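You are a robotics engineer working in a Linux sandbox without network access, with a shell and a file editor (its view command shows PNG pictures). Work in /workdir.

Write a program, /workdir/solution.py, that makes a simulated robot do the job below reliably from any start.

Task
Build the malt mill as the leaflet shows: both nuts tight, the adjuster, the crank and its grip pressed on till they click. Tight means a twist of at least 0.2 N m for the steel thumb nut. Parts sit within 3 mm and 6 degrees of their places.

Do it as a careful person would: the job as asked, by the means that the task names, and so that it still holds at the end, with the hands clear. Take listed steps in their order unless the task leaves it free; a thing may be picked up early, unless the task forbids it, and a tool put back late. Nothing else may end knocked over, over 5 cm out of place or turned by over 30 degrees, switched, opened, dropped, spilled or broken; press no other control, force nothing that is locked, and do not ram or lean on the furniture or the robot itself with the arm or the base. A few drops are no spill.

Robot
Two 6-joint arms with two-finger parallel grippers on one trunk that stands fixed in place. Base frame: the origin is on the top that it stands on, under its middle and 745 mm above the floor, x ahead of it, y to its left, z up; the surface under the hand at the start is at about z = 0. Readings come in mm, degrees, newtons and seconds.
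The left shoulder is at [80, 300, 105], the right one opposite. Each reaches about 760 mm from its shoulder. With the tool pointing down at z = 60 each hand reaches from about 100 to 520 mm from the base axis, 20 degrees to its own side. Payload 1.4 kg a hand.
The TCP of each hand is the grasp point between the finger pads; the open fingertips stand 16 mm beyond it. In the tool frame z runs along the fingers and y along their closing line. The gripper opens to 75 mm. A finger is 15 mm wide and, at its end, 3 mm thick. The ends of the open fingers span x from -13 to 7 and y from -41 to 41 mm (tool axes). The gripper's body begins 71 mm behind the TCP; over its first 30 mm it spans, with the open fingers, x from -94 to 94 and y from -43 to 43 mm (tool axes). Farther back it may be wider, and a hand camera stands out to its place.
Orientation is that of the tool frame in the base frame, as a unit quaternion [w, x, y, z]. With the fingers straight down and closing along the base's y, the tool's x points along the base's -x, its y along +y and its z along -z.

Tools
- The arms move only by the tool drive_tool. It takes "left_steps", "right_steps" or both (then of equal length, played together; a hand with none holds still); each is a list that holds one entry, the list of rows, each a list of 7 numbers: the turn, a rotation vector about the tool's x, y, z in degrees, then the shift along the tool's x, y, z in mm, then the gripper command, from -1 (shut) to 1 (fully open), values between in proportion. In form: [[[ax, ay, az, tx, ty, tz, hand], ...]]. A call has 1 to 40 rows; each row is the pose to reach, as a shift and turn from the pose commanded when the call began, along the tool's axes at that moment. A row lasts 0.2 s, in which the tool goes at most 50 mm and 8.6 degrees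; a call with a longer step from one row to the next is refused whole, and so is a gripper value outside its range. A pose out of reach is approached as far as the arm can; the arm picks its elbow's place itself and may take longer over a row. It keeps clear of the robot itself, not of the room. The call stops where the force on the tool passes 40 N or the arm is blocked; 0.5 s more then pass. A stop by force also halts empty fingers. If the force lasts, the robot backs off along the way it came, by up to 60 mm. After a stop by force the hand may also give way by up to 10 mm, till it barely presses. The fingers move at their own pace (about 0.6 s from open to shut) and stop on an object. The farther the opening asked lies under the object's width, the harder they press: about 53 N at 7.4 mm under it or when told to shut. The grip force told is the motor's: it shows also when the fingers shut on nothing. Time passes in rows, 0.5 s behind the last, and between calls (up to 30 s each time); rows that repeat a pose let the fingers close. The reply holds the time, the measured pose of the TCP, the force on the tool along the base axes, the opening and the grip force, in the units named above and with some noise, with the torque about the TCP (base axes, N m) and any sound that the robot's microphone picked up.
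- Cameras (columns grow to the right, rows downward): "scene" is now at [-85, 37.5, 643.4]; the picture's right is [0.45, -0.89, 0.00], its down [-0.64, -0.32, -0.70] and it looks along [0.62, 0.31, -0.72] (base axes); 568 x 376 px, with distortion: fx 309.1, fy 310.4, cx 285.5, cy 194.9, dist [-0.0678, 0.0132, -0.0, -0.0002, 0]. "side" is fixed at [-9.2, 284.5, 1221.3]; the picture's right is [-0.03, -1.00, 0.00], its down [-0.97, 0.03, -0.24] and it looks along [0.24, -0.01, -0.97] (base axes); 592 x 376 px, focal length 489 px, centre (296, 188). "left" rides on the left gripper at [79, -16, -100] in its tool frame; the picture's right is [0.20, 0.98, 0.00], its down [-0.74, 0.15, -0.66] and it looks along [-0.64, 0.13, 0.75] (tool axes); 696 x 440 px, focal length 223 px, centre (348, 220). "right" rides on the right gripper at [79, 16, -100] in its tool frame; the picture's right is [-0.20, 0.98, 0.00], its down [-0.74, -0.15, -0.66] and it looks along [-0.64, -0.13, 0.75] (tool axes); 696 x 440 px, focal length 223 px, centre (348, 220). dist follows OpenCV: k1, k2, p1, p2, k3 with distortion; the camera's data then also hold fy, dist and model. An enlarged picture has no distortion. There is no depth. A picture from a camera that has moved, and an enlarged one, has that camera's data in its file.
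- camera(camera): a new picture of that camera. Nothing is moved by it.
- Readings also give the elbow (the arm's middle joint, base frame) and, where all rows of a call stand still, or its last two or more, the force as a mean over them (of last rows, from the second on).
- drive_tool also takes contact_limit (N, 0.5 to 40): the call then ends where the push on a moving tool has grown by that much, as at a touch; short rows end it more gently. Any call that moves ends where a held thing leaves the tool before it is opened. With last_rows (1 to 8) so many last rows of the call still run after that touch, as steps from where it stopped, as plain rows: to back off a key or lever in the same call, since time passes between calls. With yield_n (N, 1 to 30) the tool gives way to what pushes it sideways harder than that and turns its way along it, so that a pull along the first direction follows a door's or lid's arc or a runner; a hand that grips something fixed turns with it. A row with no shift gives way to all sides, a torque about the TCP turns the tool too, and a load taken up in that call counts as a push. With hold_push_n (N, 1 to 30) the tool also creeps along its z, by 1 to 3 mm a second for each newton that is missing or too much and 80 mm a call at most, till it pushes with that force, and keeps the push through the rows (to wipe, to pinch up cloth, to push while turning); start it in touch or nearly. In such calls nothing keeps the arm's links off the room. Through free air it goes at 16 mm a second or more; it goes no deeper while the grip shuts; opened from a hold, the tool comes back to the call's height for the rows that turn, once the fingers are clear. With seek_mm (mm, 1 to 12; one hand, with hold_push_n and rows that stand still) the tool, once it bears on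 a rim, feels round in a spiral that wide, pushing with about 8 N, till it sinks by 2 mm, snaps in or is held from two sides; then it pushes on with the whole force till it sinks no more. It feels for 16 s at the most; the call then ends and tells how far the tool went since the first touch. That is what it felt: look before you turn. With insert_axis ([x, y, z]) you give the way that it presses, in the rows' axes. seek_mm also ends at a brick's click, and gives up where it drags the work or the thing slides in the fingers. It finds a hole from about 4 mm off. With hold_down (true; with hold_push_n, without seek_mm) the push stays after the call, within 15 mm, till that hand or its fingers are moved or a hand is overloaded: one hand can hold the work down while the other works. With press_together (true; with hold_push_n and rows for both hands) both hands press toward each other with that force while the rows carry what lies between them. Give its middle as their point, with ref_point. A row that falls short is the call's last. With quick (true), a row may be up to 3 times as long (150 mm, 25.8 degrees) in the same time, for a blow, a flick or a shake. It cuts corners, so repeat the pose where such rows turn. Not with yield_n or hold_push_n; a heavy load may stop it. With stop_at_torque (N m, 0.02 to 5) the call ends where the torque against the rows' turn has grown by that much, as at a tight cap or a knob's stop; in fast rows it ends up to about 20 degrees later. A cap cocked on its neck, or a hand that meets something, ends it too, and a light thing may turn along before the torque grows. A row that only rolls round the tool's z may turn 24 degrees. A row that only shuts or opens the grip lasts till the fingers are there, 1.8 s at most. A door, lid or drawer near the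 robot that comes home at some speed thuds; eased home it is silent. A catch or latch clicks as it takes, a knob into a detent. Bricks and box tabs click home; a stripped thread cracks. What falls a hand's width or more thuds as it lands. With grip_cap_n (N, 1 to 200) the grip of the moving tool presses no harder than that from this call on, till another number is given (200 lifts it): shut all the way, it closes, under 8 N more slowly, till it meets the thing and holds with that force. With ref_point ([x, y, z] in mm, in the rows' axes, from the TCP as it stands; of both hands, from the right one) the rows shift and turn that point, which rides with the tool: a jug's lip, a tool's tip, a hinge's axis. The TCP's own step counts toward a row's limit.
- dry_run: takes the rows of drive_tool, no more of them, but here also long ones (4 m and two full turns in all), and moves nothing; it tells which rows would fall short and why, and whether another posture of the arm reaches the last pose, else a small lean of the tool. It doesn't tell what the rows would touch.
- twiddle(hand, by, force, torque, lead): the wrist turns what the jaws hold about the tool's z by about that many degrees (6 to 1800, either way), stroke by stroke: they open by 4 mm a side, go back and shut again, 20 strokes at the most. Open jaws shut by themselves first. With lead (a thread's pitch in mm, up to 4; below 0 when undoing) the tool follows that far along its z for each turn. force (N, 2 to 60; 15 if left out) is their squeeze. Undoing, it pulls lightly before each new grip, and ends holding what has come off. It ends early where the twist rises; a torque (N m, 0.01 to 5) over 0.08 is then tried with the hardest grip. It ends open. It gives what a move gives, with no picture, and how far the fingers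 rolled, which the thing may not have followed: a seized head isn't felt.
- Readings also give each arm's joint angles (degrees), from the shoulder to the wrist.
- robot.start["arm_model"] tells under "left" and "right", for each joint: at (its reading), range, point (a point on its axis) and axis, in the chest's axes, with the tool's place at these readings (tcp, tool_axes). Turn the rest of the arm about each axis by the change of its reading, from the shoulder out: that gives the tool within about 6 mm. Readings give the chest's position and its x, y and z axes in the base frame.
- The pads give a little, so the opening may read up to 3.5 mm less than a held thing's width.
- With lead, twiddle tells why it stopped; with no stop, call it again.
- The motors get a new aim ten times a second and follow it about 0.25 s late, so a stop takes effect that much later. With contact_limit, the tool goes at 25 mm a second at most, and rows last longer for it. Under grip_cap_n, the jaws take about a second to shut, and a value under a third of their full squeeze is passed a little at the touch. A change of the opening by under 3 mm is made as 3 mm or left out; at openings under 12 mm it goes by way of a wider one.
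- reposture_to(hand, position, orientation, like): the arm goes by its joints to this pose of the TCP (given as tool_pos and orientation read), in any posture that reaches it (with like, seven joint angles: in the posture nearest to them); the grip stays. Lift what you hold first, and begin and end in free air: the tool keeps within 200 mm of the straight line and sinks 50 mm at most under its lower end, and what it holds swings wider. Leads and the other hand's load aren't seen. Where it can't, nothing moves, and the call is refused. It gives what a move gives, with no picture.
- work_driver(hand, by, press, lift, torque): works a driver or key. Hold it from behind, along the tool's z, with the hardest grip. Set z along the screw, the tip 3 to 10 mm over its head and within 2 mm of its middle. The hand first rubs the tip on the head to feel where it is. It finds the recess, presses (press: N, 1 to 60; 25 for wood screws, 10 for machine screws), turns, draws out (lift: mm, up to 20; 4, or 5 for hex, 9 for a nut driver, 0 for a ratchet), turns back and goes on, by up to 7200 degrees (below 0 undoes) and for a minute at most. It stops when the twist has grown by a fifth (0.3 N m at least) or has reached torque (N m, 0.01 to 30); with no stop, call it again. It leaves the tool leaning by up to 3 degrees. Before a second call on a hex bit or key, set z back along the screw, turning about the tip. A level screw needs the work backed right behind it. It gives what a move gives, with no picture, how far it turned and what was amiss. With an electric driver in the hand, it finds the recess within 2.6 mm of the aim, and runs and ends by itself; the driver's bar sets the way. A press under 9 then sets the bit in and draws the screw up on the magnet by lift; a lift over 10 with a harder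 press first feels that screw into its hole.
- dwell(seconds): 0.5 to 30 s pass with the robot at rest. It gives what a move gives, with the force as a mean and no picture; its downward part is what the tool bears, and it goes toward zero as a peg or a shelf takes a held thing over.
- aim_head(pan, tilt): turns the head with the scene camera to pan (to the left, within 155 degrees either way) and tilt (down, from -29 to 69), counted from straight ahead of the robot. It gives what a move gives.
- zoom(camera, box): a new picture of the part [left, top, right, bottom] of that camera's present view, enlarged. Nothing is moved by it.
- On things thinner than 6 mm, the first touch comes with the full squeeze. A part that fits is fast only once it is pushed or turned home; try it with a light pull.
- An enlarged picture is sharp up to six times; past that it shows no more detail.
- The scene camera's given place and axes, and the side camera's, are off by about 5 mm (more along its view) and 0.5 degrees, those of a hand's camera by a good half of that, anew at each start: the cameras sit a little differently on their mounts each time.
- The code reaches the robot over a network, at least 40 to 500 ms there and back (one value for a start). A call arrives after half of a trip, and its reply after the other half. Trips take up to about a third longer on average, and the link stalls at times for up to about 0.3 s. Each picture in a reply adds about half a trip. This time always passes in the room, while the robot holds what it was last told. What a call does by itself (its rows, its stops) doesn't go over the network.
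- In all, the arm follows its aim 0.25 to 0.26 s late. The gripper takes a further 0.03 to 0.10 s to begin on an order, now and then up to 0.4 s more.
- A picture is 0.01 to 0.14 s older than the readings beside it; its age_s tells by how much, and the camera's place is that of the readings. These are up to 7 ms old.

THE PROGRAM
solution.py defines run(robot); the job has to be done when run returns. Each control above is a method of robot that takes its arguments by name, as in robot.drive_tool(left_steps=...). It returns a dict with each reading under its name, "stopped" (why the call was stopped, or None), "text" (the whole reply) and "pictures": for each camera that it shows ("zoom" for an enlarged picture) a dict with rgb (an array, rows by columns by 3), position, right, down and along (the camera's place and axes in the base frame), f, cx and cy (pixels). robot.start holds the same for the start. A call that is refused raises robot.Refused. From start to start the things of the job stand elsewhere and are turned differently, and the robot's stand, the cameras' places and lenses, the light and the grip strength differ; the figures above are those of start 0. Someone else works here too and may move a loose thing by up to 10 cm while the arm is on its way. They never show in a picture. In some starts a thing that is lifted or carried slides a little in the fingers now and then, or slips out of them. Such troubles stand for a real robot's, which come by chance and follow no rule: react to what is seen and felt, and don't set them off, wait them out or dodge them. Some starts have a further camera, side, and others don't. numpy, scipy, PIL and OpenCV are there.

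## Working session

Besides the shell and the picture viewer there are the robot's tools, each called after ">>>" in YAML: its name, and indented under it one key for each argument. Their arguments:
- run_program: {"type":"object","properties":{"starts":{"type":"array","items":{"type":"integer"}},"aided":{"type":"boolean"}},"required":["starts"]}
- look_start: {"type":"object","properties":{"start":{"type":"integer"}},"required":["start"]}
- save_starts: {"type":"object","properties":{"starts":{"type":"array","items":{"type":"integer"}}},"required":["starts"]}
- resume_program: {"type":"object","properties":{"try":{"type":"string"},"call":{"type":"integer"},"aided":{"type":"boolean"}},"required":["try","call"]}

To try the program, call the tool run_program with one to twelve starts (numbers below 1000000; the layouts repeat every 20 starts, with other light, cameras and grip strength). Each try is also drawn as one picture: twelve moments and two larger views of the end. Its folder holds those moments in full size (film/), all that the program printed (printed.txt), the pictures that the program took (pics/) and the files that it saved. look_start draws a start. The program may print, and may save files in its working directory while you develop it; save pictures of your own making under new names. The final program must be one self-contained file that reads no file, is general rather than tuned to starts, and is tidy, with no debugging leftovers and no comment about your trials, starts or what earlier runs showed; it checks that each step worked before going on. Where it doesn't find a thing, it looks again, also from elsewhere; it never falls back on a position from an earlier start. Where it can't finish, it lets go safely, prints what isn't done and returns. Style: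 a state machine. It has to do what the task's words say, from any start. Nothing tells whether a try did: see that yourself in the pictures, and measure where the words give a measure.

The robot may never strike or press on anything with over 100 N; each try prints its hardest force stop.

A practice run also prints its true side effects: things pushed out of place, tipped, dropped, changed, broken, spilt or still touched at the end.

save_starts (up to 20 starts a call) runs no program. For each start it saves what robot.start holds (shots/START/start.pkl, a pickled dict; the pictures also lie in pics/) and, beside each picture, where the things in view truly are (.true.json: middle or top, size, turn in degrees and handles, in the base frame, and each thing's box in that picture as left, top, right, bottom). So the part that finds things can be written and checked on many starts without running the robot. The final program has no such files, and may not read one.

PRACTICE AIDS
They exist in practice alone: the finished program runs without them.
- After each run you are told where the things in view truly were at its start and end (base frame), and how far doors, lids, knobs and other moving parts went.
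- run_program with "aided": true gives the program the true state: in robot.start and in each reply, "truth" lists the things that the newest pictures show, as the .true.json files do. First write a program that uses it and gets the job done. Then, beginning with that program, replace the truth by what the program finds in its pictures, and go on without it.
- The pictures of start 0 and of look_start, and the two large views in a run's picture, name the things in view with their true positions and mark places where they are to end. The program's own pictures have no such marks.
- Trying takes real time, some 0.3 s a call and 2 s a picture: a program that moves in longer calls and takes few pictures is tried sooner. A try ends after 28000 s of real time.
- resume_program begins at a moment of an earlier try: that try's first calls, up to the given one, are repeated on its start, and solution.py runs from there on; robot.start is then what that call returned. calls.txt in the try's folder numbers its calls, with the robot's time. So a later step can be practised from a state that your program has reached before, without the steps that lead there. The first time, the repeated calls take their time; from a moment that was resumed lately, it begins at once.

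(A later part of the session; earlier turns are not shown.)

View /tmp/a.png

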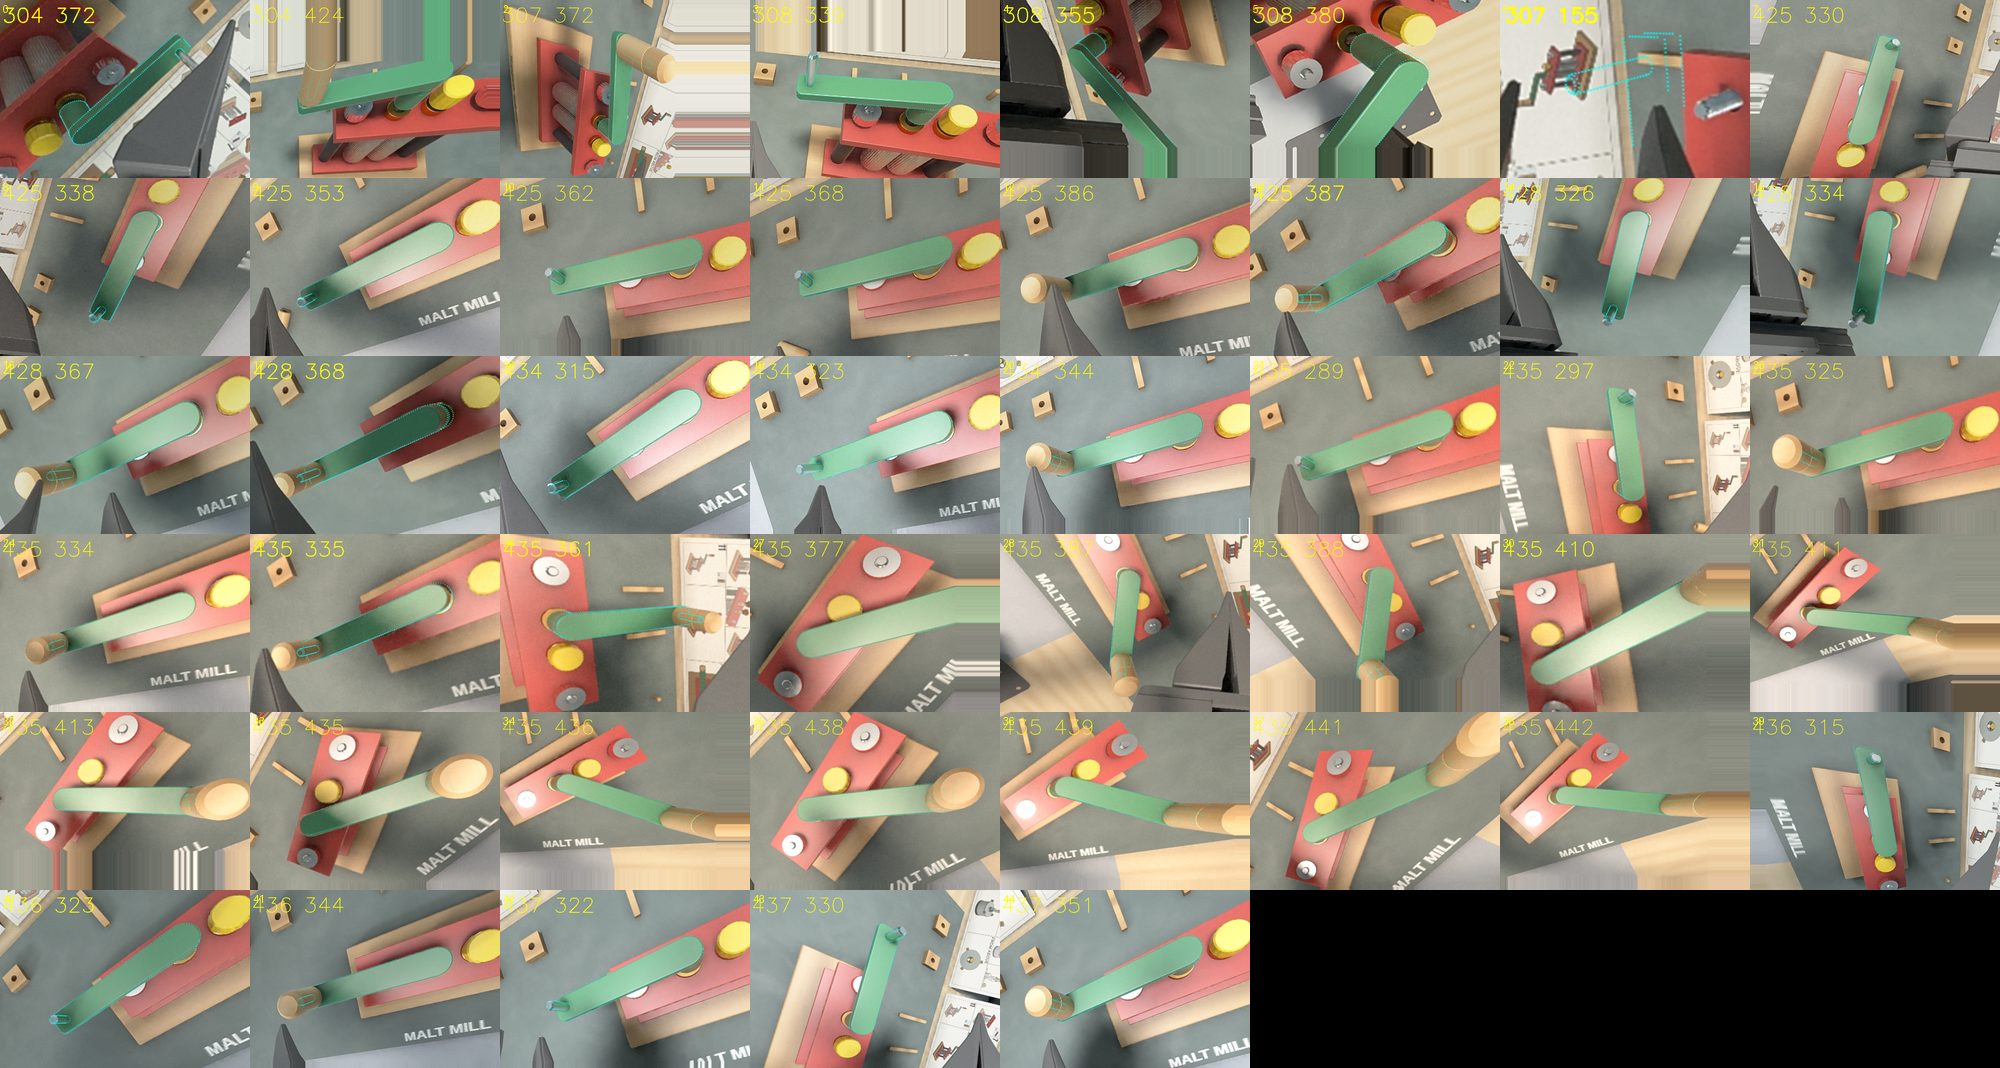

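```bash
cd /workdir; wc -l src/*; ls; ls dev | head -100
```

```text
    24 src/a_head.py
   181 src/b_kin.py
    59 src/c_calib.py
   136 src/d_shapes.py
   243 src/e_vision.py
   236 src/f_parts.py
   169 src/g_room.py
   135 src/h_arm.py
    65 src/i_eye.py
   292 src/j_find.py
   218 src/k_plan.py
   520 src/l_hand.py
   359 src/m_builder.py
  2637 total
build
dev
go
pics
runs
shots
solution.py
src
start0
__pycache__
b1.py
b2.py
b3.py
b4.py
b5.py
b6.py
b7.py
b8.py
body.pkl
c1.py
cal0.py
d1.py
d2.py
d3.py
d4.py
d5.py
d6.py
dims.py
e1.py
e2.py
e3.py
e4.py
e5.py
e6.py
e7.py
ed.py
errm.py
exp0.py
f1.py
fake.py
g1.py
h.py
h_old.py
kin0.py
lib.py
n1.py
old_sift_calib.py
p1.py
p2.py
p3.py
p4.py
q1.py
q2.py
q3.py
q4.py
q5.py
q6.py
q7.py
q8.py
q9.py
r1.py
r2.py
s1.py
sfm.py
sheet.py
t1.py
t10.py
t11.py
t12.py
t13.py
t14.py
t15.py
t16.py
t17.py
t18.py
t19.py
t2.py
t20.py
t21.py
t22.py
t23.py
t24.py
t25.py
t26.py
t27.py
t28.py
t29.py
t3.py
t30.py
t4.py
t5.py
t6.py
t7.py
t8.py
t9.py
t_cal.py
trk.py
trk2.py
true_fits.pkl
u1.py
```

```bash
cd /workdir; cat src/a_head.py src/h_arm.py
```

```text
"""Builds the malt mill as its leaflet shows, with the left arm and the camera on its hand.

Lengths are in mm, angles in degrees and forces in N. Poses are 4x4 matrices; the table's top is z = 0.
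"""
import copy
import itertools
from collections import Counter
from contextlib import suppress
from dataclasses import dataclass, field, replace
from enum import Enum, auto
from functools import cache, cached_property

import cv2
import numpy as np
from scipy import fft, ndimage
from scipy.optimize import least_squares
from scipy.sparse.csgraph import dijkstra
from scipy.spatial.transform import Rotation

UP = np.array([0.0, 0.0, 1.0])


class Trouble(Exception):
    """A move that cannot be planned, or that did not go as planned."""


# ---------------------------------------------------------------- moving the arm

OPEN, SHUT = 75.0, 0.0


class Arm:
    """Drives the left arm by its true joint angles, making up for its give under a load."""

    def __init__(self, robot, room):
        self.robot, self.room, self.reply = robot, room, robot.start
        self.aim = self.reading = read_joints(robot.start)
        self.bias, self.ways = np.zeros(6), np.zeros(6)
        self.jaws, self.load, self.clicks = OPEN, Load(), 0
        self.target = self.joints

    @property
    def stance(self):
        return Stance(self.reading - BACKLASH * self.ways, sum(joint_torques(self.reading, self.load)))

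    @property
    def joints(self):
        return self.room.calibration.joints(self.stance)

    @property
    def tool(self):
        return self.room.calibration.tool(self.joints)

    @property
    def width(self):
        return self.reply["left_grip_width"]

    @property
    def push(self):
        """The upward force on the tool."""
        return self.reply["left_wrist_force"][2]

    @property
    def twist(self):
        """The torque on the tool about the upright through the TCP."""
        return self.reply["left_wrist_torque"][2]

    def call(self, control, **arguments):
        try:
            return getattr(self.robot, control)(**arguments)
        except self.robot.Refused as refusal:
            raise Trouble(f"the robot refuses: {refusal}") from refusal

    def move(self, control, **arguments):
        self.reply = self.call(control, **arguments)
        self.reading = read_joints(self.reply)
        self.clicks += any(sound in self.reply["text"] for sound in ("click", "snap"))

    def reset(self):
        """Gives the robot a known aim at the place where the arm stands."""
        self.aim = np.clip(self.reading - MOTOR_GIVE * joint_torques(self.reading, self.load)[1],
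                           JOINT_MIN + 1, JOINT_MAX - 1)
        tool = forward(self.aim)
        orientation = np.roll(Rotation.from_matrix(tool[:3, :3]).as_quat(), 1)
        self.move("reposture_to", hand="left", position=tool[:3, 3].tolist(), orientation=orientation.tolist())
        self.target, self.bias = self.joints, np.zeros(6)

    def send(self, commands, jaws, quick):
        """Plays motor commands, one or more rows for each."""
        rows, last = [], self.aim
        for command, opening in zip(np.clip(commands, JOINT_MIN + 0.3, JOINT_MAX - 0.3), jaws):
            step = to_twist(inverse(forward(last)) @ forward(command))
            count = int(max(length(step[:3]) / (24 if quick else 7.5), length(step[3:]) / 45)) + 1
            rows += [(joints, opening) for joints in np.linspace(last, command, count + 1)[1:]]
            last = command
        for first in range(0, len(rows), 40):
            back = inverse(forward(self.aim))
            steps = [[*to_twist(back @ forward(joints)).tolist(), 2 * float(opening) / OPEN - 1]
                     for joints, opening in rows[first:first + 40]]
            self.move("drive_tool", left_steps=[steps], quick=quick)
            self.aim, self.jaws = rows[first + len(steps) - 1]
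            if self.reply["stopped"]:
                self.aim, self.target = self.reading, self.joints
                raise Trouble(self.reply["stopped"])

    def play(self, path, load=None, jaws=None, quick=False):
        """Goes through the postures, one for each row, while the load changes evenly to the given one."""
        path, load = np.atleast_2d(path), load or self.load
        if np.isnan(path).any():
            raise Trouble("out of reach")
        for step in np.diff(path, axis=0, prepend=[self.target]):
            self.ways = np.clip(self.ways + 5 * step, -1, 1)
        share = np.linspace(0, 1, len(path) + 1)[1:, None]
        commands = ((1 - share) * self.room.calibration.command(path, self.load)
                    + share * self.room.calibration.command(path, load))
        self.target, self.load = path[-1], load
        self.send(commands + self.bias, np.broadcast_to(self.jaws if jaws is None else jaws, len(path)), quick)

    def glide(self, path, clearance, fastest=45.0, **changes):
        """Follows a fine chain of postures, the slower the less room there is and the nearer its ends are."""
        steps = length(np.diff(landmarks(path), axis=0)).max(1) + 1e-6
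        done = np.cumsum(steps) - steps / 2
        pace = np.minimum(4 + 0.8 * np.maximum(clearance, 0)[1:], 3 + 0.6 * np.minimum(done, steps.sum() - done))
        time = np.r_[0, np.cumsum(steps / np.minimum(pace, fastest))]
        times = np.r_[np.linspace(0, time[-1], int(time[-1]) + 2)[1:], time[-1]]
        self.play(np.stack([np.interp(times, time, angles) for angles in path.T], 1), **changes)

    def travel(self, goal, jaws=None):
        """Goes to a posture by a way that is clear of all things."""
        self.bias = np.zeros(6)
        self.glide(*self.room.route(self.target, goal, max(self.width, jaws or 0)), jaws=jaws)

    def line(self, tool, count):
        """The postures along the straight line from the present target to a pose of the tool."""
        start = self.room.calibration.tool(self.target)
        twist = offset_from(tool, start)
        path = self.room.calibration.solve(np.array([nudge(start, twist * share) for share in np.linspace(0, 1, count)]))
        if np.isnan(path).any():
            raise Trouble("out of reach")
        return path

    def slide(self, tool, fastest=12.0, **changes):
        """Goes straight to a pose of the tool."""
        self.glide(self.line(tool, 20), np.full(20, FAR), fastest, **changes)

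    def lag(self, point=(0, 0, 0)):
        """How far a point of the tool lies off its target."""
        return apply(self.tool - self.room.calibration.tool(self.target), point)

    def settle(self, point=(0, 0, 0)):
        """Works off what is left between the target and the place that a point of the tool has got to."""
        for _ in range(3):
            if length(self.lag(point)) < 1.1:
                break
            self.bias += 0.6 * (self.target - self.joints)
            self.play([self.target] * 2)

    def set_jaws(self, opening, load=None):
        self.play([self.target] * 3, load, opening)
```

```bash
cd /workdir; cat src/l_hand.py
```

```text
# ---------------------------------------------------------------- looking closely

def spread_along(frame, deviations):
    """The covariance of a twist whose standard deviations are given along the axes of a frame."""
    axes = np.kron(np.eye(2), frame[:3, :3])
    return axes @ np.diag(np.square(deviations, dtype=float)) @ axes.T


def refit(thing, views, spread, pivot=None):
    """The thing's pose after it is moved onto its edges in the views, about the pivot, and the support for that."""
    pivot = thing.kind.middle if pivot is None else pivot
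    fit = refine(Shape().add(thing.kind.shape, -pivot), thing.frame @ shift(pivot), views, spread,
                 (1.5, 1.0, 0.6, 0.3, 0.2))
    return fit.frame @ shift(-pivot), fit.support


def greenness(view, frames):
    """For each pose of the crank, from 0 to 1, how much greener than its surroundings the top of its arm is there."""
    points = apply(frames, np.stack(grid(np.arange(10, 86, 5), (-15, -8, -4, 0, 4, 8, 15), [32]), 1))
    seen, tints = view.shows(points.reshape(-1, 3)).reshape(points.shape[:2]), np.full(points.shape[:2], np.nan)
    red, green, _ = view.colours_at(points[seen]).T + 4
    tints[seen] = np.log(green / red)
    tints = tints.reshape(len(frames), -1, 7)
    inside, beside = tints[..., 1:-1], np.nan_to_num(tints[..., [0, -1]], nan=-1).max(-1, keepdims=True)
    return np.nan_to_num(np.clip((inside - np.maximum(beside, 0)) / 0.1, 0, 1), nan=0.3).mean((1, 2))


class Mill:
    """The base, the parts that sit on it, and how far the crank is swung off the line of the rollers."""

    def __init__(self, base):
        self.base, self.parts, self.swing = base, [], 0.0

    def seat(self, step):
        return self.swung(self.base.frame @ shift(step.seat), self.swing * (step.kind in (CRANK, GRIP)))

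    def swung(self, frame, angles):
        """A pose turned about the crank's axis."""
        axis = self.base.frame @ shift(CRANK_SEAT)
        return axis @ turn(2, angles) @ inverse(axis) @ frame

    def swing_of(self, pin):
        """How far the crank is swung if its pin stands at a point."""
        return heading(apply(inverse(self.base.frame), pin) - CRANK_SEAT)

    def set_swing(self, swing):
        for part in self.parts:
            if part.kind is CRANK:
                part.frame = self.swung(part.frame, swing - self.swing)
        self.swing = swing

    def bared(self, views):
        """The views without what the crank hides in them."""
        return [view.behind(view.blockers + [part for part in self.parts if part.kind is CRANK]) for view in views]

    def whole(self):
        shape = Shape().add(BASE.shape, np.zeros(3))
        for part in self.parts:
            if part.kind not in (CRANK, GRIP):
                shape.add(part.kind.shape, apply(inverse(self.base.frame), part.frame[:3, 3]))
        return Thing(Kind("mill", shape), self.base.frame)

    def move_to(self, frame):
        move = level([*frame[:2, 3], heading(frame[:3, 0])]) @ inverse(self.base.frame)
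        for thing in (self.base, *self.parts):
            thing.frame = move @ thing.frame

    def search(self, view):
        """Finds the mill in a wide view, where it may have been pushed by a hand's width."""
        shape, frame = self.whole().kind.shape, self.base.frame
        leads = [frame] + leads_among(shape, [displaced(frame, 112, 4, [yaw]) for yaw in range(-36, 37, 4)], [view], 4)[:3]
        fits = [refine(shape, lead, [view], [0.3, 0.3, 3, 5, 5, 1], (4, 2.5, 1.5, 1, 0.6)) for lead in leads]
        log("search", [10 * fit.support for fit in fits], views=[view], things=[Thing(Kind("mill", shape), max(fits, key=lambda fit: fit.support).frame)])
        self.move_to(max(fits, key=lambda fit: fit.support).frame)

    def locate(self, views):
        """Corrects the mill's place by views that show much of it, and returns how it lies off that in them."""
        whole, views = self.whole(), self.bared(views)
        whole.frame = best_of(whole.kind.shape, displaced(whole.frame, 5, 1, (-3, -1.5, 0, 1.5, 3)), views[:1], 1.5)[0]
        frame, support = refit(whole, views, [0.3, 0.3, 1, 2, 2, 1], 40 * UP)
        log("mill", support, offset_from(frame, self.base.frame), views=views, things=[Thing(whole.kind, frame)])
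        if support < 0.2:
            raise Trouble("the mill is not where it was")
        self.move_to(frame)
        return frame @ inverse(self.base.frame)

    def offset(self, views):
        """How the mill lies off its place, by the little that the calibration misses in the posture of the views."""
        whole = self.whole()
        frame, support = refit(whole, self.bared(views), [0.15, 0.15, 0.25, 0.7, 0.7, 0.7], 60 * UP)
        log("offset", support, offset_from(frame, self.base.frame), views=views, things=[Thing(whole.kind, frame)])
        return frame @ inverse(self.base.frame), support

    def find_crank(self, view):
        """Finds in a view from above which way the crank points; says if it is on its shaft at all."""
        def fitted(frame, spread):
            views = [view.behind([Thing(GRIP, frame @ shift(CRANK_PIN))])]
            return refit(Thing(CRANK, frame), views, spread, 28 * UP)

        seat = self.base.frame @ shift(CRANK_SEAT)
        frames = raised(seat @ spins(1.5), (0, 6))
        lead = frames[greenness(view, frames).argmax()]
        leads = [lead] + leads_among(CRANK.shape, [raised(lead @ turn(2, np.arange(-3, 3.1, 0.5)), (-6, 0, 6))], [view], 1.5)
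        frame, support = max((fitted(lead, [1, 2, 1, 2, 2, 2]) for lead in leads), key=lambda fit: fit[1])
        log("top", support, greenness(view, frame[None])[0], offset_from(frame, seat), views=[view], things=[Thing(CRANK, frame)])
        if support < 0.3 or greenness(view, frame[None])[0] < 0.5:
            return False
        found = inverse(seat) @ frame
        self.set_swing(heading(found[:3, 0]))
        fix = self.locate([view.behind([Thing(CRANK, frame), Thing(GRIP, frame @ shift(CRANK_PIN))])])
        centred = fix @ self.base.frame @ shift(CRANK_SEAT + found[2, 3] * UP) @ pose(found[:3, :3])
        frame = inverse(fix) @ fitted(centred, [0.5, 0.5, 1, 0.5, 0.5, 1.5])[0]
        self.set_swing(self.swing_of(apply(frame, CRANK_PIN)))
        log("swing", self.swing, offset_from(frame, self.base.frame @ shift(CRANK_SEAT)))
        return True


# ---------------------------------------------------------------- the skills of the hand

# Where a part that catches is tried next: along and across the camera's line of sight.
PECKS = (0, 0), (0, 0), (0, 0), (1.3, 0), (-1.3, 0), (0, 1.3), (0, -1.3), (2.6, 0), (-2.6, 0), (0, 0), (4, 0), (-4, 0)
THREAD_PITCH, MILL_HEIGHT = 1.25, 265.0


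class Hand:
    """Takes, carries and fits parts, guided by its camera."""

    def __init__(self, arm):
        self.arm, self.room, self.grasp = arm, arm.room, None
        self.drift = np.zeros(3)  # how far off its known place the thing at the fingers is seen in this posture

    def carried(self):
        """The held part, where it is in the room."""
        return Thing(self.room.held.kind, self.arm.tool @ self.room.held.frame)

    def look(self, points):
        return take_view(self.arm, points)

    def look_from(self, points, distances, tilts, apart_from=(), above=0.0, along=(0, 0, 0)):
        """Goes to a near viewpoint with a free sight and takes a picture of the points.

        It is best unlike those of some views, and along a direction; the hand stays above a height.
        """
        middle = points.mean(0)
        for leeway in (0, 15, 45):
            postures, ways = viewpoints(self.room, points, (distances[0], distances[1] + 3 * leeway),
                                        (max(tilts[0] - leeway, 0), min(tilts[1] + leeway, 80)), self.arm.width, above)
            if len(postures) > (leeway < 45) * 5:
                break
        else:
            raise Trouble("no place to look from")
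        seen = share_in_view(self.room.calibration, self.room.calibration.tool(postures), points, self.arm.width)
        costs = effort(postures, self.arm.target) - 900 * np.abs(ways @ along) - 900 * seen
        sights = middle + ways[:, None] * np.arange(10, 150, 10)[:, None]
        for view in apart_from:
            costs += 12 * np.maximum(35 - angle_between(ways, view.camera[:3, 3] - middle), 0)
        for thing in self.room.things:
            if not thing.is_block and thing.distance(middle) > 0:
                costs += 80 * np.sum(thing.distance(sights) < 6, 1)
        self.arm.travel(postures[costs.argmin()])
        return self.look(points)

    def follow(self, path, fastest=10.0):
        self.arm.glide(path, np.full(len(path), FAR), fastest)

    def back_off(self):
        self.follow(self.room.way_out(self.room.calibration.tool(self.arm.target), self.arm.width))

    def come_in(self, tool, opening):
        """Goes to a tight pose of the tool by its best straight way in."""
        path = self.room.way_out(tool, opening)
        self.arm.travel(path[-1], opening)
        self.follow(path[::-1], 6)

    def study(self, part, above):
        """Looks at a resting part from two sides; returns what it turns out to be, and a view of its surroundings."""
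        distances = np.add((120, 170), 0.9 * above or part.kind.shape.size / 3)
        points, others = part.surround(18), self.room.without(part)
        views = [self.look_from(points, distances, (0, 25), above=above)]
        wide = self.look(part.surround(60))
        blind_hole = part.frame[:3, 2] * [1, 1, 0] * (part.kind in (GRIP, ADJUSTER))
        views.append(self.look_from(points, distances, (30, 50), views, above, blind_hole))
        views = [view.among(others, part) for view in views]
        leads = ranked(glance(guess.dropped(others), views, 16) for guess in [part] + twins(part))
        find = ranked(identify(lead.thing.dropped(others), views, others) for lead in leads[:2])[0]
        log("study", part.kind.name, find.thing.kind.name, find.score, offset_from(find.thing.frame, part.frame), views=views, things=[find.thing])
        return find, wide

    def sight(self, part, expected):
        """Takes one more picture of a resting part and corrects its pose, which may have changed a little."""
        views = [self.look(part.surround(8)).among(self.room.things, part)]
        if views[0].shows(part.skin()).mean() < 0.35:
            return
        tilt = 2 if abs(expected[2, 2]) < 0.99 else 0.3
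        frame, support = refit(Thing(part.kind, expected), views, [tilt / 2, tilt / 2, 1, 0.8, 0.8, 0.6])
        moved = best_of(part.kind.shape, displaced(expected, 7, 1, (-4, 0, 4)), views, 1)[0]
        other = refit(Thing(part.kind, moved), views, [tilt, tilt, 3, 2, 2, 0.6])
        if other[1] > support + 0.08:
            frame, support = other
        log("sight", part.kind.name, support, other[1], offset_from(frame, expected), views=views, things=[Thing(part.kind, frame)])
        part.frame = frame
        if support < 0.22 or length(offset_from(frame, expected)[3:]) > 4.5:
            raise Trouble(f"the {part.kind.name} is not where it was")

    def close_in(self, part, plan):
        """Puts the open fingers around a part, looking at it on the way."""
        arm, room = self.arm, self.room
        part.frame = plan.source
        path = room.way_out(part.frame @ plan.grasp.frame, plan.opening)
        away = room.calibration.tool(path[-1])[:3, 3] - room.calibration.tool(path[0])[:3, 3]
        arm.travel(path[-1], plan.opening)
        self.sight(part, plan.source)
        for share in (0.55, 0, 0):
            arm.slide(shift(share * away) @ part.frame @ plan.grasp.frame, 6)
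            arm.settle()
            self.sight(part, plan.source)
            miss = length(apply(part.frame @ plan.grasp.frame - arm.tool, PAD_POINTS[1]))
            if miss < 2:
                break
        log("miss", miss, arm.lag(), arm.width)
        self.drift = apply(part.frame - plan.source, part.kind.middle)
        if miss > (3.2 if part.kind.is_small else 5):
            raise Trouble(f"the fingers do not get around the {part.kind.name}")

    def clasp(self, part, plan):
        """Grasps a part as planned."""
        arm, room, self.grasp = self.arm, self.room, plan.grasp
        self.close_in(part, plan)
        held = inverse(arm.tool) @ part.frame
        arm.set_jaws(SHUT)
        log("shut", arm.width, arm.reply["left_finger_force"], arm.lag())
        self.check_hold()
        room.things.remove(part)
        room.held = Thing(part.kind, shift([0, -apply(held @ plan.grasp.frame, PAD_POINTS[1])[1], 0]) @ held)

    def take(self, part, plan):
        """Grasps a part as planned and lifts it."""
        arm = self.arm
        self.clasp(part, plan)
        arm.play([arm.target] * 2, self.weight())
        if plan.rise > LIFT:
            arm.slide(shift(plan.rise * UP) @ arm.tool, 6)
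        for _ in range(5):  # a heavy part may turn in the fingers for as long as its far end stays down
            self.back_off()
            log("lifted", arm.lag(), arm.reply["left_wrist_force"])
            if self.sight_held() < 7:
                break

    def weight(self):
        held = self.room.held
        return Load(-held.kind.weight * UP, apply(held.frame, held.kind.centre)) if held else Load()

    def is_holding(self):
        return self.grasp.width - 4.5 < self.arm.width < self.grasp.width + 2

    def check_hold(self):
        if not self.is_holding():
            raise Trouble("the fingers do not hold the part")

    def sight_held(self, views=()):
        """Corrects the pose of the part between the fingers, and returns how far it has slid or turned there, in mm.

        A picture tells little of a slide along its line of sight, so that takes more evidence.
        """
        self.check_hold()
        views = views or [self.look(self.carried().surround(6))]
        part, tool, held, pad = self.carried(), views[-1].tool, self.room.held.frame, PAD_POINTS[1]
        views, pivot = [view.among(self.room.things, part) for view in views], apply(inverse(held), pad)
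        shape = part.kind.shape

        def slipped(angles, depths):
            angle, aside, deep = grid(angles, np.arange(-8, 9), depths)
            return tool @ shift(pad + np.outer(aside, ASIDE) + np.outer(deep, DEEP)) @ turn(1, angle) @ shift(-pad) @ held

        def merit(fit):
            slide = abs(apply(fit[0] - part.frame, pivot) @ tool[:3, :3] @ DEEP)
            return fit[1] - (fit is not fits[0]) * (0.04 + 0.02 * slide + 0.003 * length(offset_from(fit[0], part.frame)[:3]))

        fits, angles = [refit(part, views, spread_along(tool, [1, 2, 1, 0.7, 0.7, 0.7]), pivot)], np.arange(-8, 8, 90 / shape.size)
        searches = [([0], [-16, 0, 16]), (np.arange(-6, 7, 3), [-16, 0, 16])]
        if fits[0][1] < 0.25:
            searches.append(([0], np.arange(-80, 81, 16)))
        for depths, middles in searches:
            lead = leads_among(shape, [slipped(middle + angles, depths) for middle in middles], views[:1], 1.2)[0]
            fits.append(refit(Thing(part.kind, lead), views, spread_along(tool, [2, 4, 2, 2.5, 0.7, 2.5]), pivot))
        frame, support = max(fits, key=merit)
        log("held", "/".join("%.2f" % fit[1] for fit in fits), offset_from(inverse(tool) @ frame, held), self.arm.width, views=views, things=[Thing(part.kind, frame)])
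        if support < 0.15:
            raise Trouble(f"the {part.kind.name} is not to be seen between the fingers")
        self.room.held.frame = inverse(tool) @ frame
        return length(apply(frame - part.frame, shape.corners)).max()

    def plan_for(self, spots):
        """How the part, as it is held now, is left on the first of the spots that allows it."""
        grasp = replace(self.grasp, frame=inverse(self.room.held.frame))
        for spot, slack in itertools.product(spots, (5, 2)):
            (cost,), (target,) = hardships(self.room, spot, [grasp], self.room.things, slack)
            if np.isfinite(cost):
                return Plan(cost, grasp, grasp.width + 2 * slack, None, target, spot)
        raise Trouble("the part cannot be left there as it is held")

    def bring(self, plan, height):
        """Carries the held part to a height over its spot; returns the plan, made anew if the part has slid."""
        arm, room, path = self.arm, self.room, None
        for _ in range(4):
            slip = to_twist(room.held.frame @ plan.grasp.frame)
            if length(slip[:3]) > 6 or length(slip[3:]) > 3.5:
                plan = self.plan_for([plan.spot])
                log("replanned", slip, plan.cost)
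            elif path is not None:
                break
            path = room.way_out(plan.spot.lift(height) @ plan.target @ inverse(room.held.frame), arm.width)
            arm.travel(path[-1])
            self.sight_held()
        arm.slide(plan.spot.lift(height) @ plan.target @ inverse(room.held.frame), 6)
        return plan

    def line_up(self, mill, step):
        """Looks at the held part and at the mouth of its seat; returns how the mill and that mouth lie off."""
        mouth = apply(mill.seat(step), step.entry * UP)
        views = [self.look(np.concatenate([around(mouth, 50), self.carried().corners()])), self.look(around(mouth, 22))]
        self.sight_held(views)
        views = [view.behind([self.carried()]) for view in views]
        (fix, support), sway = mill.offset(views), np.zeros(3)
        for host in mill.parts:
            if host.kind is step.loose_host:
                views = [view.behind(view.blockers + [part for part in mill.parts if part is not host]) for view in views]
                spread = [0.5] * 6 if host.kind is CRANK else [0.5, 0.5] + [0.05] * 4
                frame, support = refit(Thing(host.kind, fix @ host.frame), views, spread, 8 * UP)
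                sway = apply(frame @ inverse(host.frame) - fix, mouth) * [1, 1, 0]
                log("sway", support, sway, views=views[1:], things=[Thing(host.kind, frame)])
        if support < 0.1:
            raise Trouble(f"the seat of the {step.kind.name} is not where it was")
        self.drift = apply(fix, mouth) - mouth + sway
        return fix, sway

    def insert(self, mill, step, plan):
        """Lines the held part up over its seat by sight and lowers it, trying around where it catches."""
        arm, room = self.arm, self.room
        fix, sway, trim, height = np.eye(4), np.zeros(3), np.zeros(3), step.entry + 4

        def tool_at(height):
            aside = peck - trim + sway * np.clip((height - 9) / 18, 0, 1)
            return shift(aside) @ fix @ plan.spot.lift(height - step.drop) @ plan.target @ inverse(room.held.frame)

        def go(*heights):
            """Goes through the heights and tells how far off the last the part has ended."""
            arm.play(room.calibration.solve(np.array([tool_at(height) for height in heights + heights[-1:]])))
            self.check_hold()
            log("go", heights[-1], peck, trim, arm.lag(room.held.frame[:3, 3]) - trim, arm.push, arm.clicks)
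            return arm.lag(room.held.frame[:3, 3]) - trim

        for attempt, (along, across) in enumerate(PECKS):
            if attempt in (0, 2, 9):
                fix, sway = self.line_up(mill, step)
            peck = apply(turn(2, heading(arm.tool[:3, :3] @ DEEP)), [along, across, 0])
            for _ in range(3):
                off = go(height + 2, height + 2, height + 0.5, height - 1)
                trim[:2] += 0.7 * off[:2]
                if length(off[:2]) < 0.7:
                    break
            aim, idle, behind, floor = height - 1, arm.push, off[2], step.slack - 8
            while aim > floor and length(off[:2]) < 4 and off[2] - behind < (5.5 if arm.push < idle + 3.5 else 2.5):
                below = [mouth for mouth in (step.entry, *step.catches, floor + 5) if mouth < aim + 5]
                last, aim = aim, max(aim - np.clip(aim - max(below, default=0) - 2, 5, 15), floor)
                off = go(*np.linspace(last, aim, 5)[1:])
            engaged = 0.75 * min((step.entry, *step.catches))
            if aim + off[2] < max(step.slack, engaged * (attempt > 1)) and length(off[:2]) < 5:
                return
            height = step.entry + 4
            if length(off[:2]) < 4 and attempt + 1 < len(PECKS):
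                height = min(aim + off[2] + 4, height)
            go(*np.linspace(aim, height, int((height - aim) / 4) + 3)[1:])
        raise Trouble(f"the {step.kind.name} does not go in")

    def press(self, force, point, depth):
        """Presses down at a point of the tool, harder and harder till it clicks or slips, and lets up again."""
        arm, clicks = self.arm, self.arm.clicks
        arm.target = arm.joints
        for push in np.linspace(0, force, int(force / 5) + 2)[1:]:
            arm.play([arm.target] * 3, Load(push * UP, point))
            log("press", push, arm.lag(point), arm.reply["left_wrist_force"], arm.clicks)
            if arm.clicks > clicks or max(-arm.lag(point)[2] - depth + 3, length(arm.lag(point)[:2])) > 7 + 0.2 * push:
                break
        arm.target = arm.joints
        arm.play([arm.target] * 4, self.weight())

    def straighten(self, mill):
        """Swings the crank by its held grip onto the line of the rollers, or as far as the arm can follow."""
        arm, room = self.arm, self.room
        others = [thing for thing in room.things if thing.kind is not CRANK]
        self.sight_held()
        for _ in range(7):
            mill.set_swing(mill.swing_of(self.carried().middle() - self.drift))
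            angles = np.linspace(0, -0.8 * mill.swing, 20)
            joints, costs = strain(room.calibration, mill.swung(room.calibration.tool(arm.target), angles))
            free = np.argmin(np.r_[np.isfinite(costs) & (room.gaps(joints, arm.width + 10, things=others).min(1) > 2), False])
            log("straighten", mill.swing, free, self.drift, arm.lag(), arm.reply["left_wrist_force"])
            if abs(mill.swing) < 0.3 or free < 2:
                break
            self.follow(joints[:free], 4)

    def sight_crank(self, mill):
        """Looks from above which way the crank points; says if it is on its shaft at all."""
        seat, views = mill.swung(mill.base.frame @ shift(CRANK_SEAT), mill.swing), []
        plate = Thing(PLATE, mill.base.frame @ shift(PLATE_SEAT))
        for points, distances in ((np.r_[Thing(CRANK, seat).surround(25), plate.corners()], (230, 290)),
                                  (patch(seat[:3, 3], 125), (290, 340))):
            views.append(self.look_from(points, distances, (0, 15), views, MILL_HEIGHT))
            if mill.find_crank(views[-1]):
                return True
        return False

    def poke(self, part, force, depth):
        """Presses on top of a part with the shut fingertips."""
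        tool = plan_poke(self.room, apply(part.frame @ spins(60 if part.kind.is_round else 180), part.kind.crown))
        self.come_in(shift(6 * UP) @ tool, SHUT)
        self.arm.settle(FINGERTIP)
        self.arm.slide(shift(-2 * UP) @ tool, 3)
        self.press(force, FINGERTIP, depth)
        self.back_off()

    def release(self, opening):
        """Lets go of the held part, first only just, so that it comes to rest; returns the part."""
        arm, part = self.arm, self.carried()
        arm.target, arm.bias = arm.joints, np.zeros(6)
        self.room.held = None
        self.room.things.append(part)
        arm.play([arm.target] * 8, Load(), min(self.grasp.width + 2.5, opening))
        arm.set_jaws(opening)
        return part

    def put_down(self, plan):
        """Sets the held part on the mat and returns it."""
        plan = self.bring(plan, 3)
        self.arm.slide(shift(-2 * UP) @ plan.target @ inverse(self.room.held.frame), 2)
        log("down", self.arm.lag(), self.arm.push)
        return self.release(plan.opening)

    def gauge(self, mill, step, least_support):
        """Looks at a seat from the side, and from further sides if in doubt; returns the part as it is there, or None."""
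        part, views, swings = Thing(step.kind, mill.seat(step)), [], step.kind in (CRANK, GRIP)
        found = None
        for _ in range(3):
            pair = [self.look_from(np.r_[around(part.middle(), 55), part.corners()], (150, 220), (45, 70), views),
                    self.look(np.r_[part.surround(8), part.surround(8) + 12 * UP])]
            bare = [view.behind([part]) for view in pair]
            fix = mill.offset(bare)[0] if views or swings else mill.locate(bare)
            part.frame = seat = mill.seat(step)
            views += [view.moved(inverse(fix)).behind([mill.base] + mill.parts) for view in pair]
            guesses = seat @ turn(1, np.arange(-1, 7.0)) if step.kind is CRANK else displaced(seat, 1.5, 1.5)
            groups = np.array_split(raised(guesses, np.arange(-2, min(step.entry, 44), 0.5)), 5)
            lead = Thing(step.kind, leads_among(step.kind.shape, groups, views[1::2], 0.8)[0])
            frame, support = refit(lead, views[1::2], [1, 1, 1, 0.7, 0.7, 1.5])
            log("gauge", step.kind.name, support, offset_from(frame, seat), views=views[-1:], things=[Thing(step.kind, frame)])
            if support > least_support:
                found = Thing(step.kind, frame)
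                if len(views) > 2 or (frame - seat)[2, 3] < SEATED:
                    break
        return found

    def screw(self, mill, step, nut):
        """Turns a nut down its thread, stroke by stroke and looking how far it has got, till it is tight."""
        arm, room, seat, fix = self.arm, self.room, mill.seat(step), np.eye(4)
        grasp, first, last = plan_strokes(room, nut, seat)
        height, axis = max((nut.frame - seat)[2, 3], 0), apply(inverse(grasp.frame), NUT.centre)
        log("strokes", first, last, describe(seat @ turn(2, first) @ grasp.frame), height)

        def tools(angles):
            """The poses of the tool at some angles of the stroke, following the thread."""
            heights = np.maximum(height + THREAD_PITCH * (np.asarray(angles) - first) / 360, 0)
            return fix @ seat @ shift(np.outer(heights, UP)) @ turn(2, angles) @ grasp.frame

        def swing_to(start, end, pace, **changes):
            angles = np.r_[np.linspace(start, end, int(abs(end - start) / pace) + 2)[1:], end]
            arm.play(room.calibration.solve(tools(angles)), **changes)

        def tighten():
            """Makes a slow stroke, and returns the highest twist that has lasted."""
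            angle, twists, peak = first, [0.0, 0.0], 0.0
            while angle > last and peak < AMPLY_TIGHT:
                start, angle = angle, max(angle - (3.5 if twists[-1] > 0.08 else 7), last)
                swing_to(start, angle, 2)
                twists.append(arm.twist)
                peak = max(peak, np.mean(twists[-3:]))
            log("tight", peak, " ".join("%.2f" % twist for twist in twists[2:]))
            swing_to(angle, max(angle - 35, last), 3)
            return peak

        self.come_in(tools([first])[0], STROKE_OPENING)
        resists, peaks = False, [0.0, 0.0]
        for stroke in range(int(4000 / (first - last))):
            if stroke % 3 == 0:
                views = [self.look(around(nut.middle(), 45)), self.look(nut.surround(12))]
                fix = mill.offset([view.behind([nut]) for view in views])[0]
                views, heights = [views[1].behind([mill.base] + mill.parts)], np.arange(-1, height + 3, 0.25)
                frame, agreement = best_of(NUT.shape, fix @ seat @ shift(np.outer(heights, UP)), views, 0.7)
                log("nut", agreement, height, (frame - fix @ seat)[2, 3], views=views, things=[Thing(NUT, frame)])
                height = (frame - fix @ seat)[2, 3] if agreement > 0.2 else height
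                swing_to(first, first, 1)
            arm.settle(axis)
            arm.set_jaws(SHUT)
            if abs(arm.width - grasp.width + 1) > 4:
                raise Trouble("the fingers do not hold the nut")
            arm.play([arm.target] * 2, Load(step.push * UP, axis))
            if resists:
                peaks.append(tighten())
            else:
                swing_to(first, last, 7)
            log("stroke", stroke, height, arm.twist, arm.reply["left_wrist_force"], arm.lag(axis), arm.width, arm.reply["left_finger_force"])
            height = max(height + THREAD_PITCH * (last - first) / 360, 0)
            resists, nut.frame = arm.twist > 0.15 or height < 0.2, seat @ shift(height * UP)
            arm.target, arm.bias = arm.joints, np.zeros(6)
            arm.set_jaws(STROKE_OPENING, Load())
            if peaks[-1] >= AMPLY_TIGHT or min(peaks[-2:]) >= TIGHT:
                return
            swing_to(last, first, 14, quick=True)
        raise Trouble("the nut does not get tight")
```

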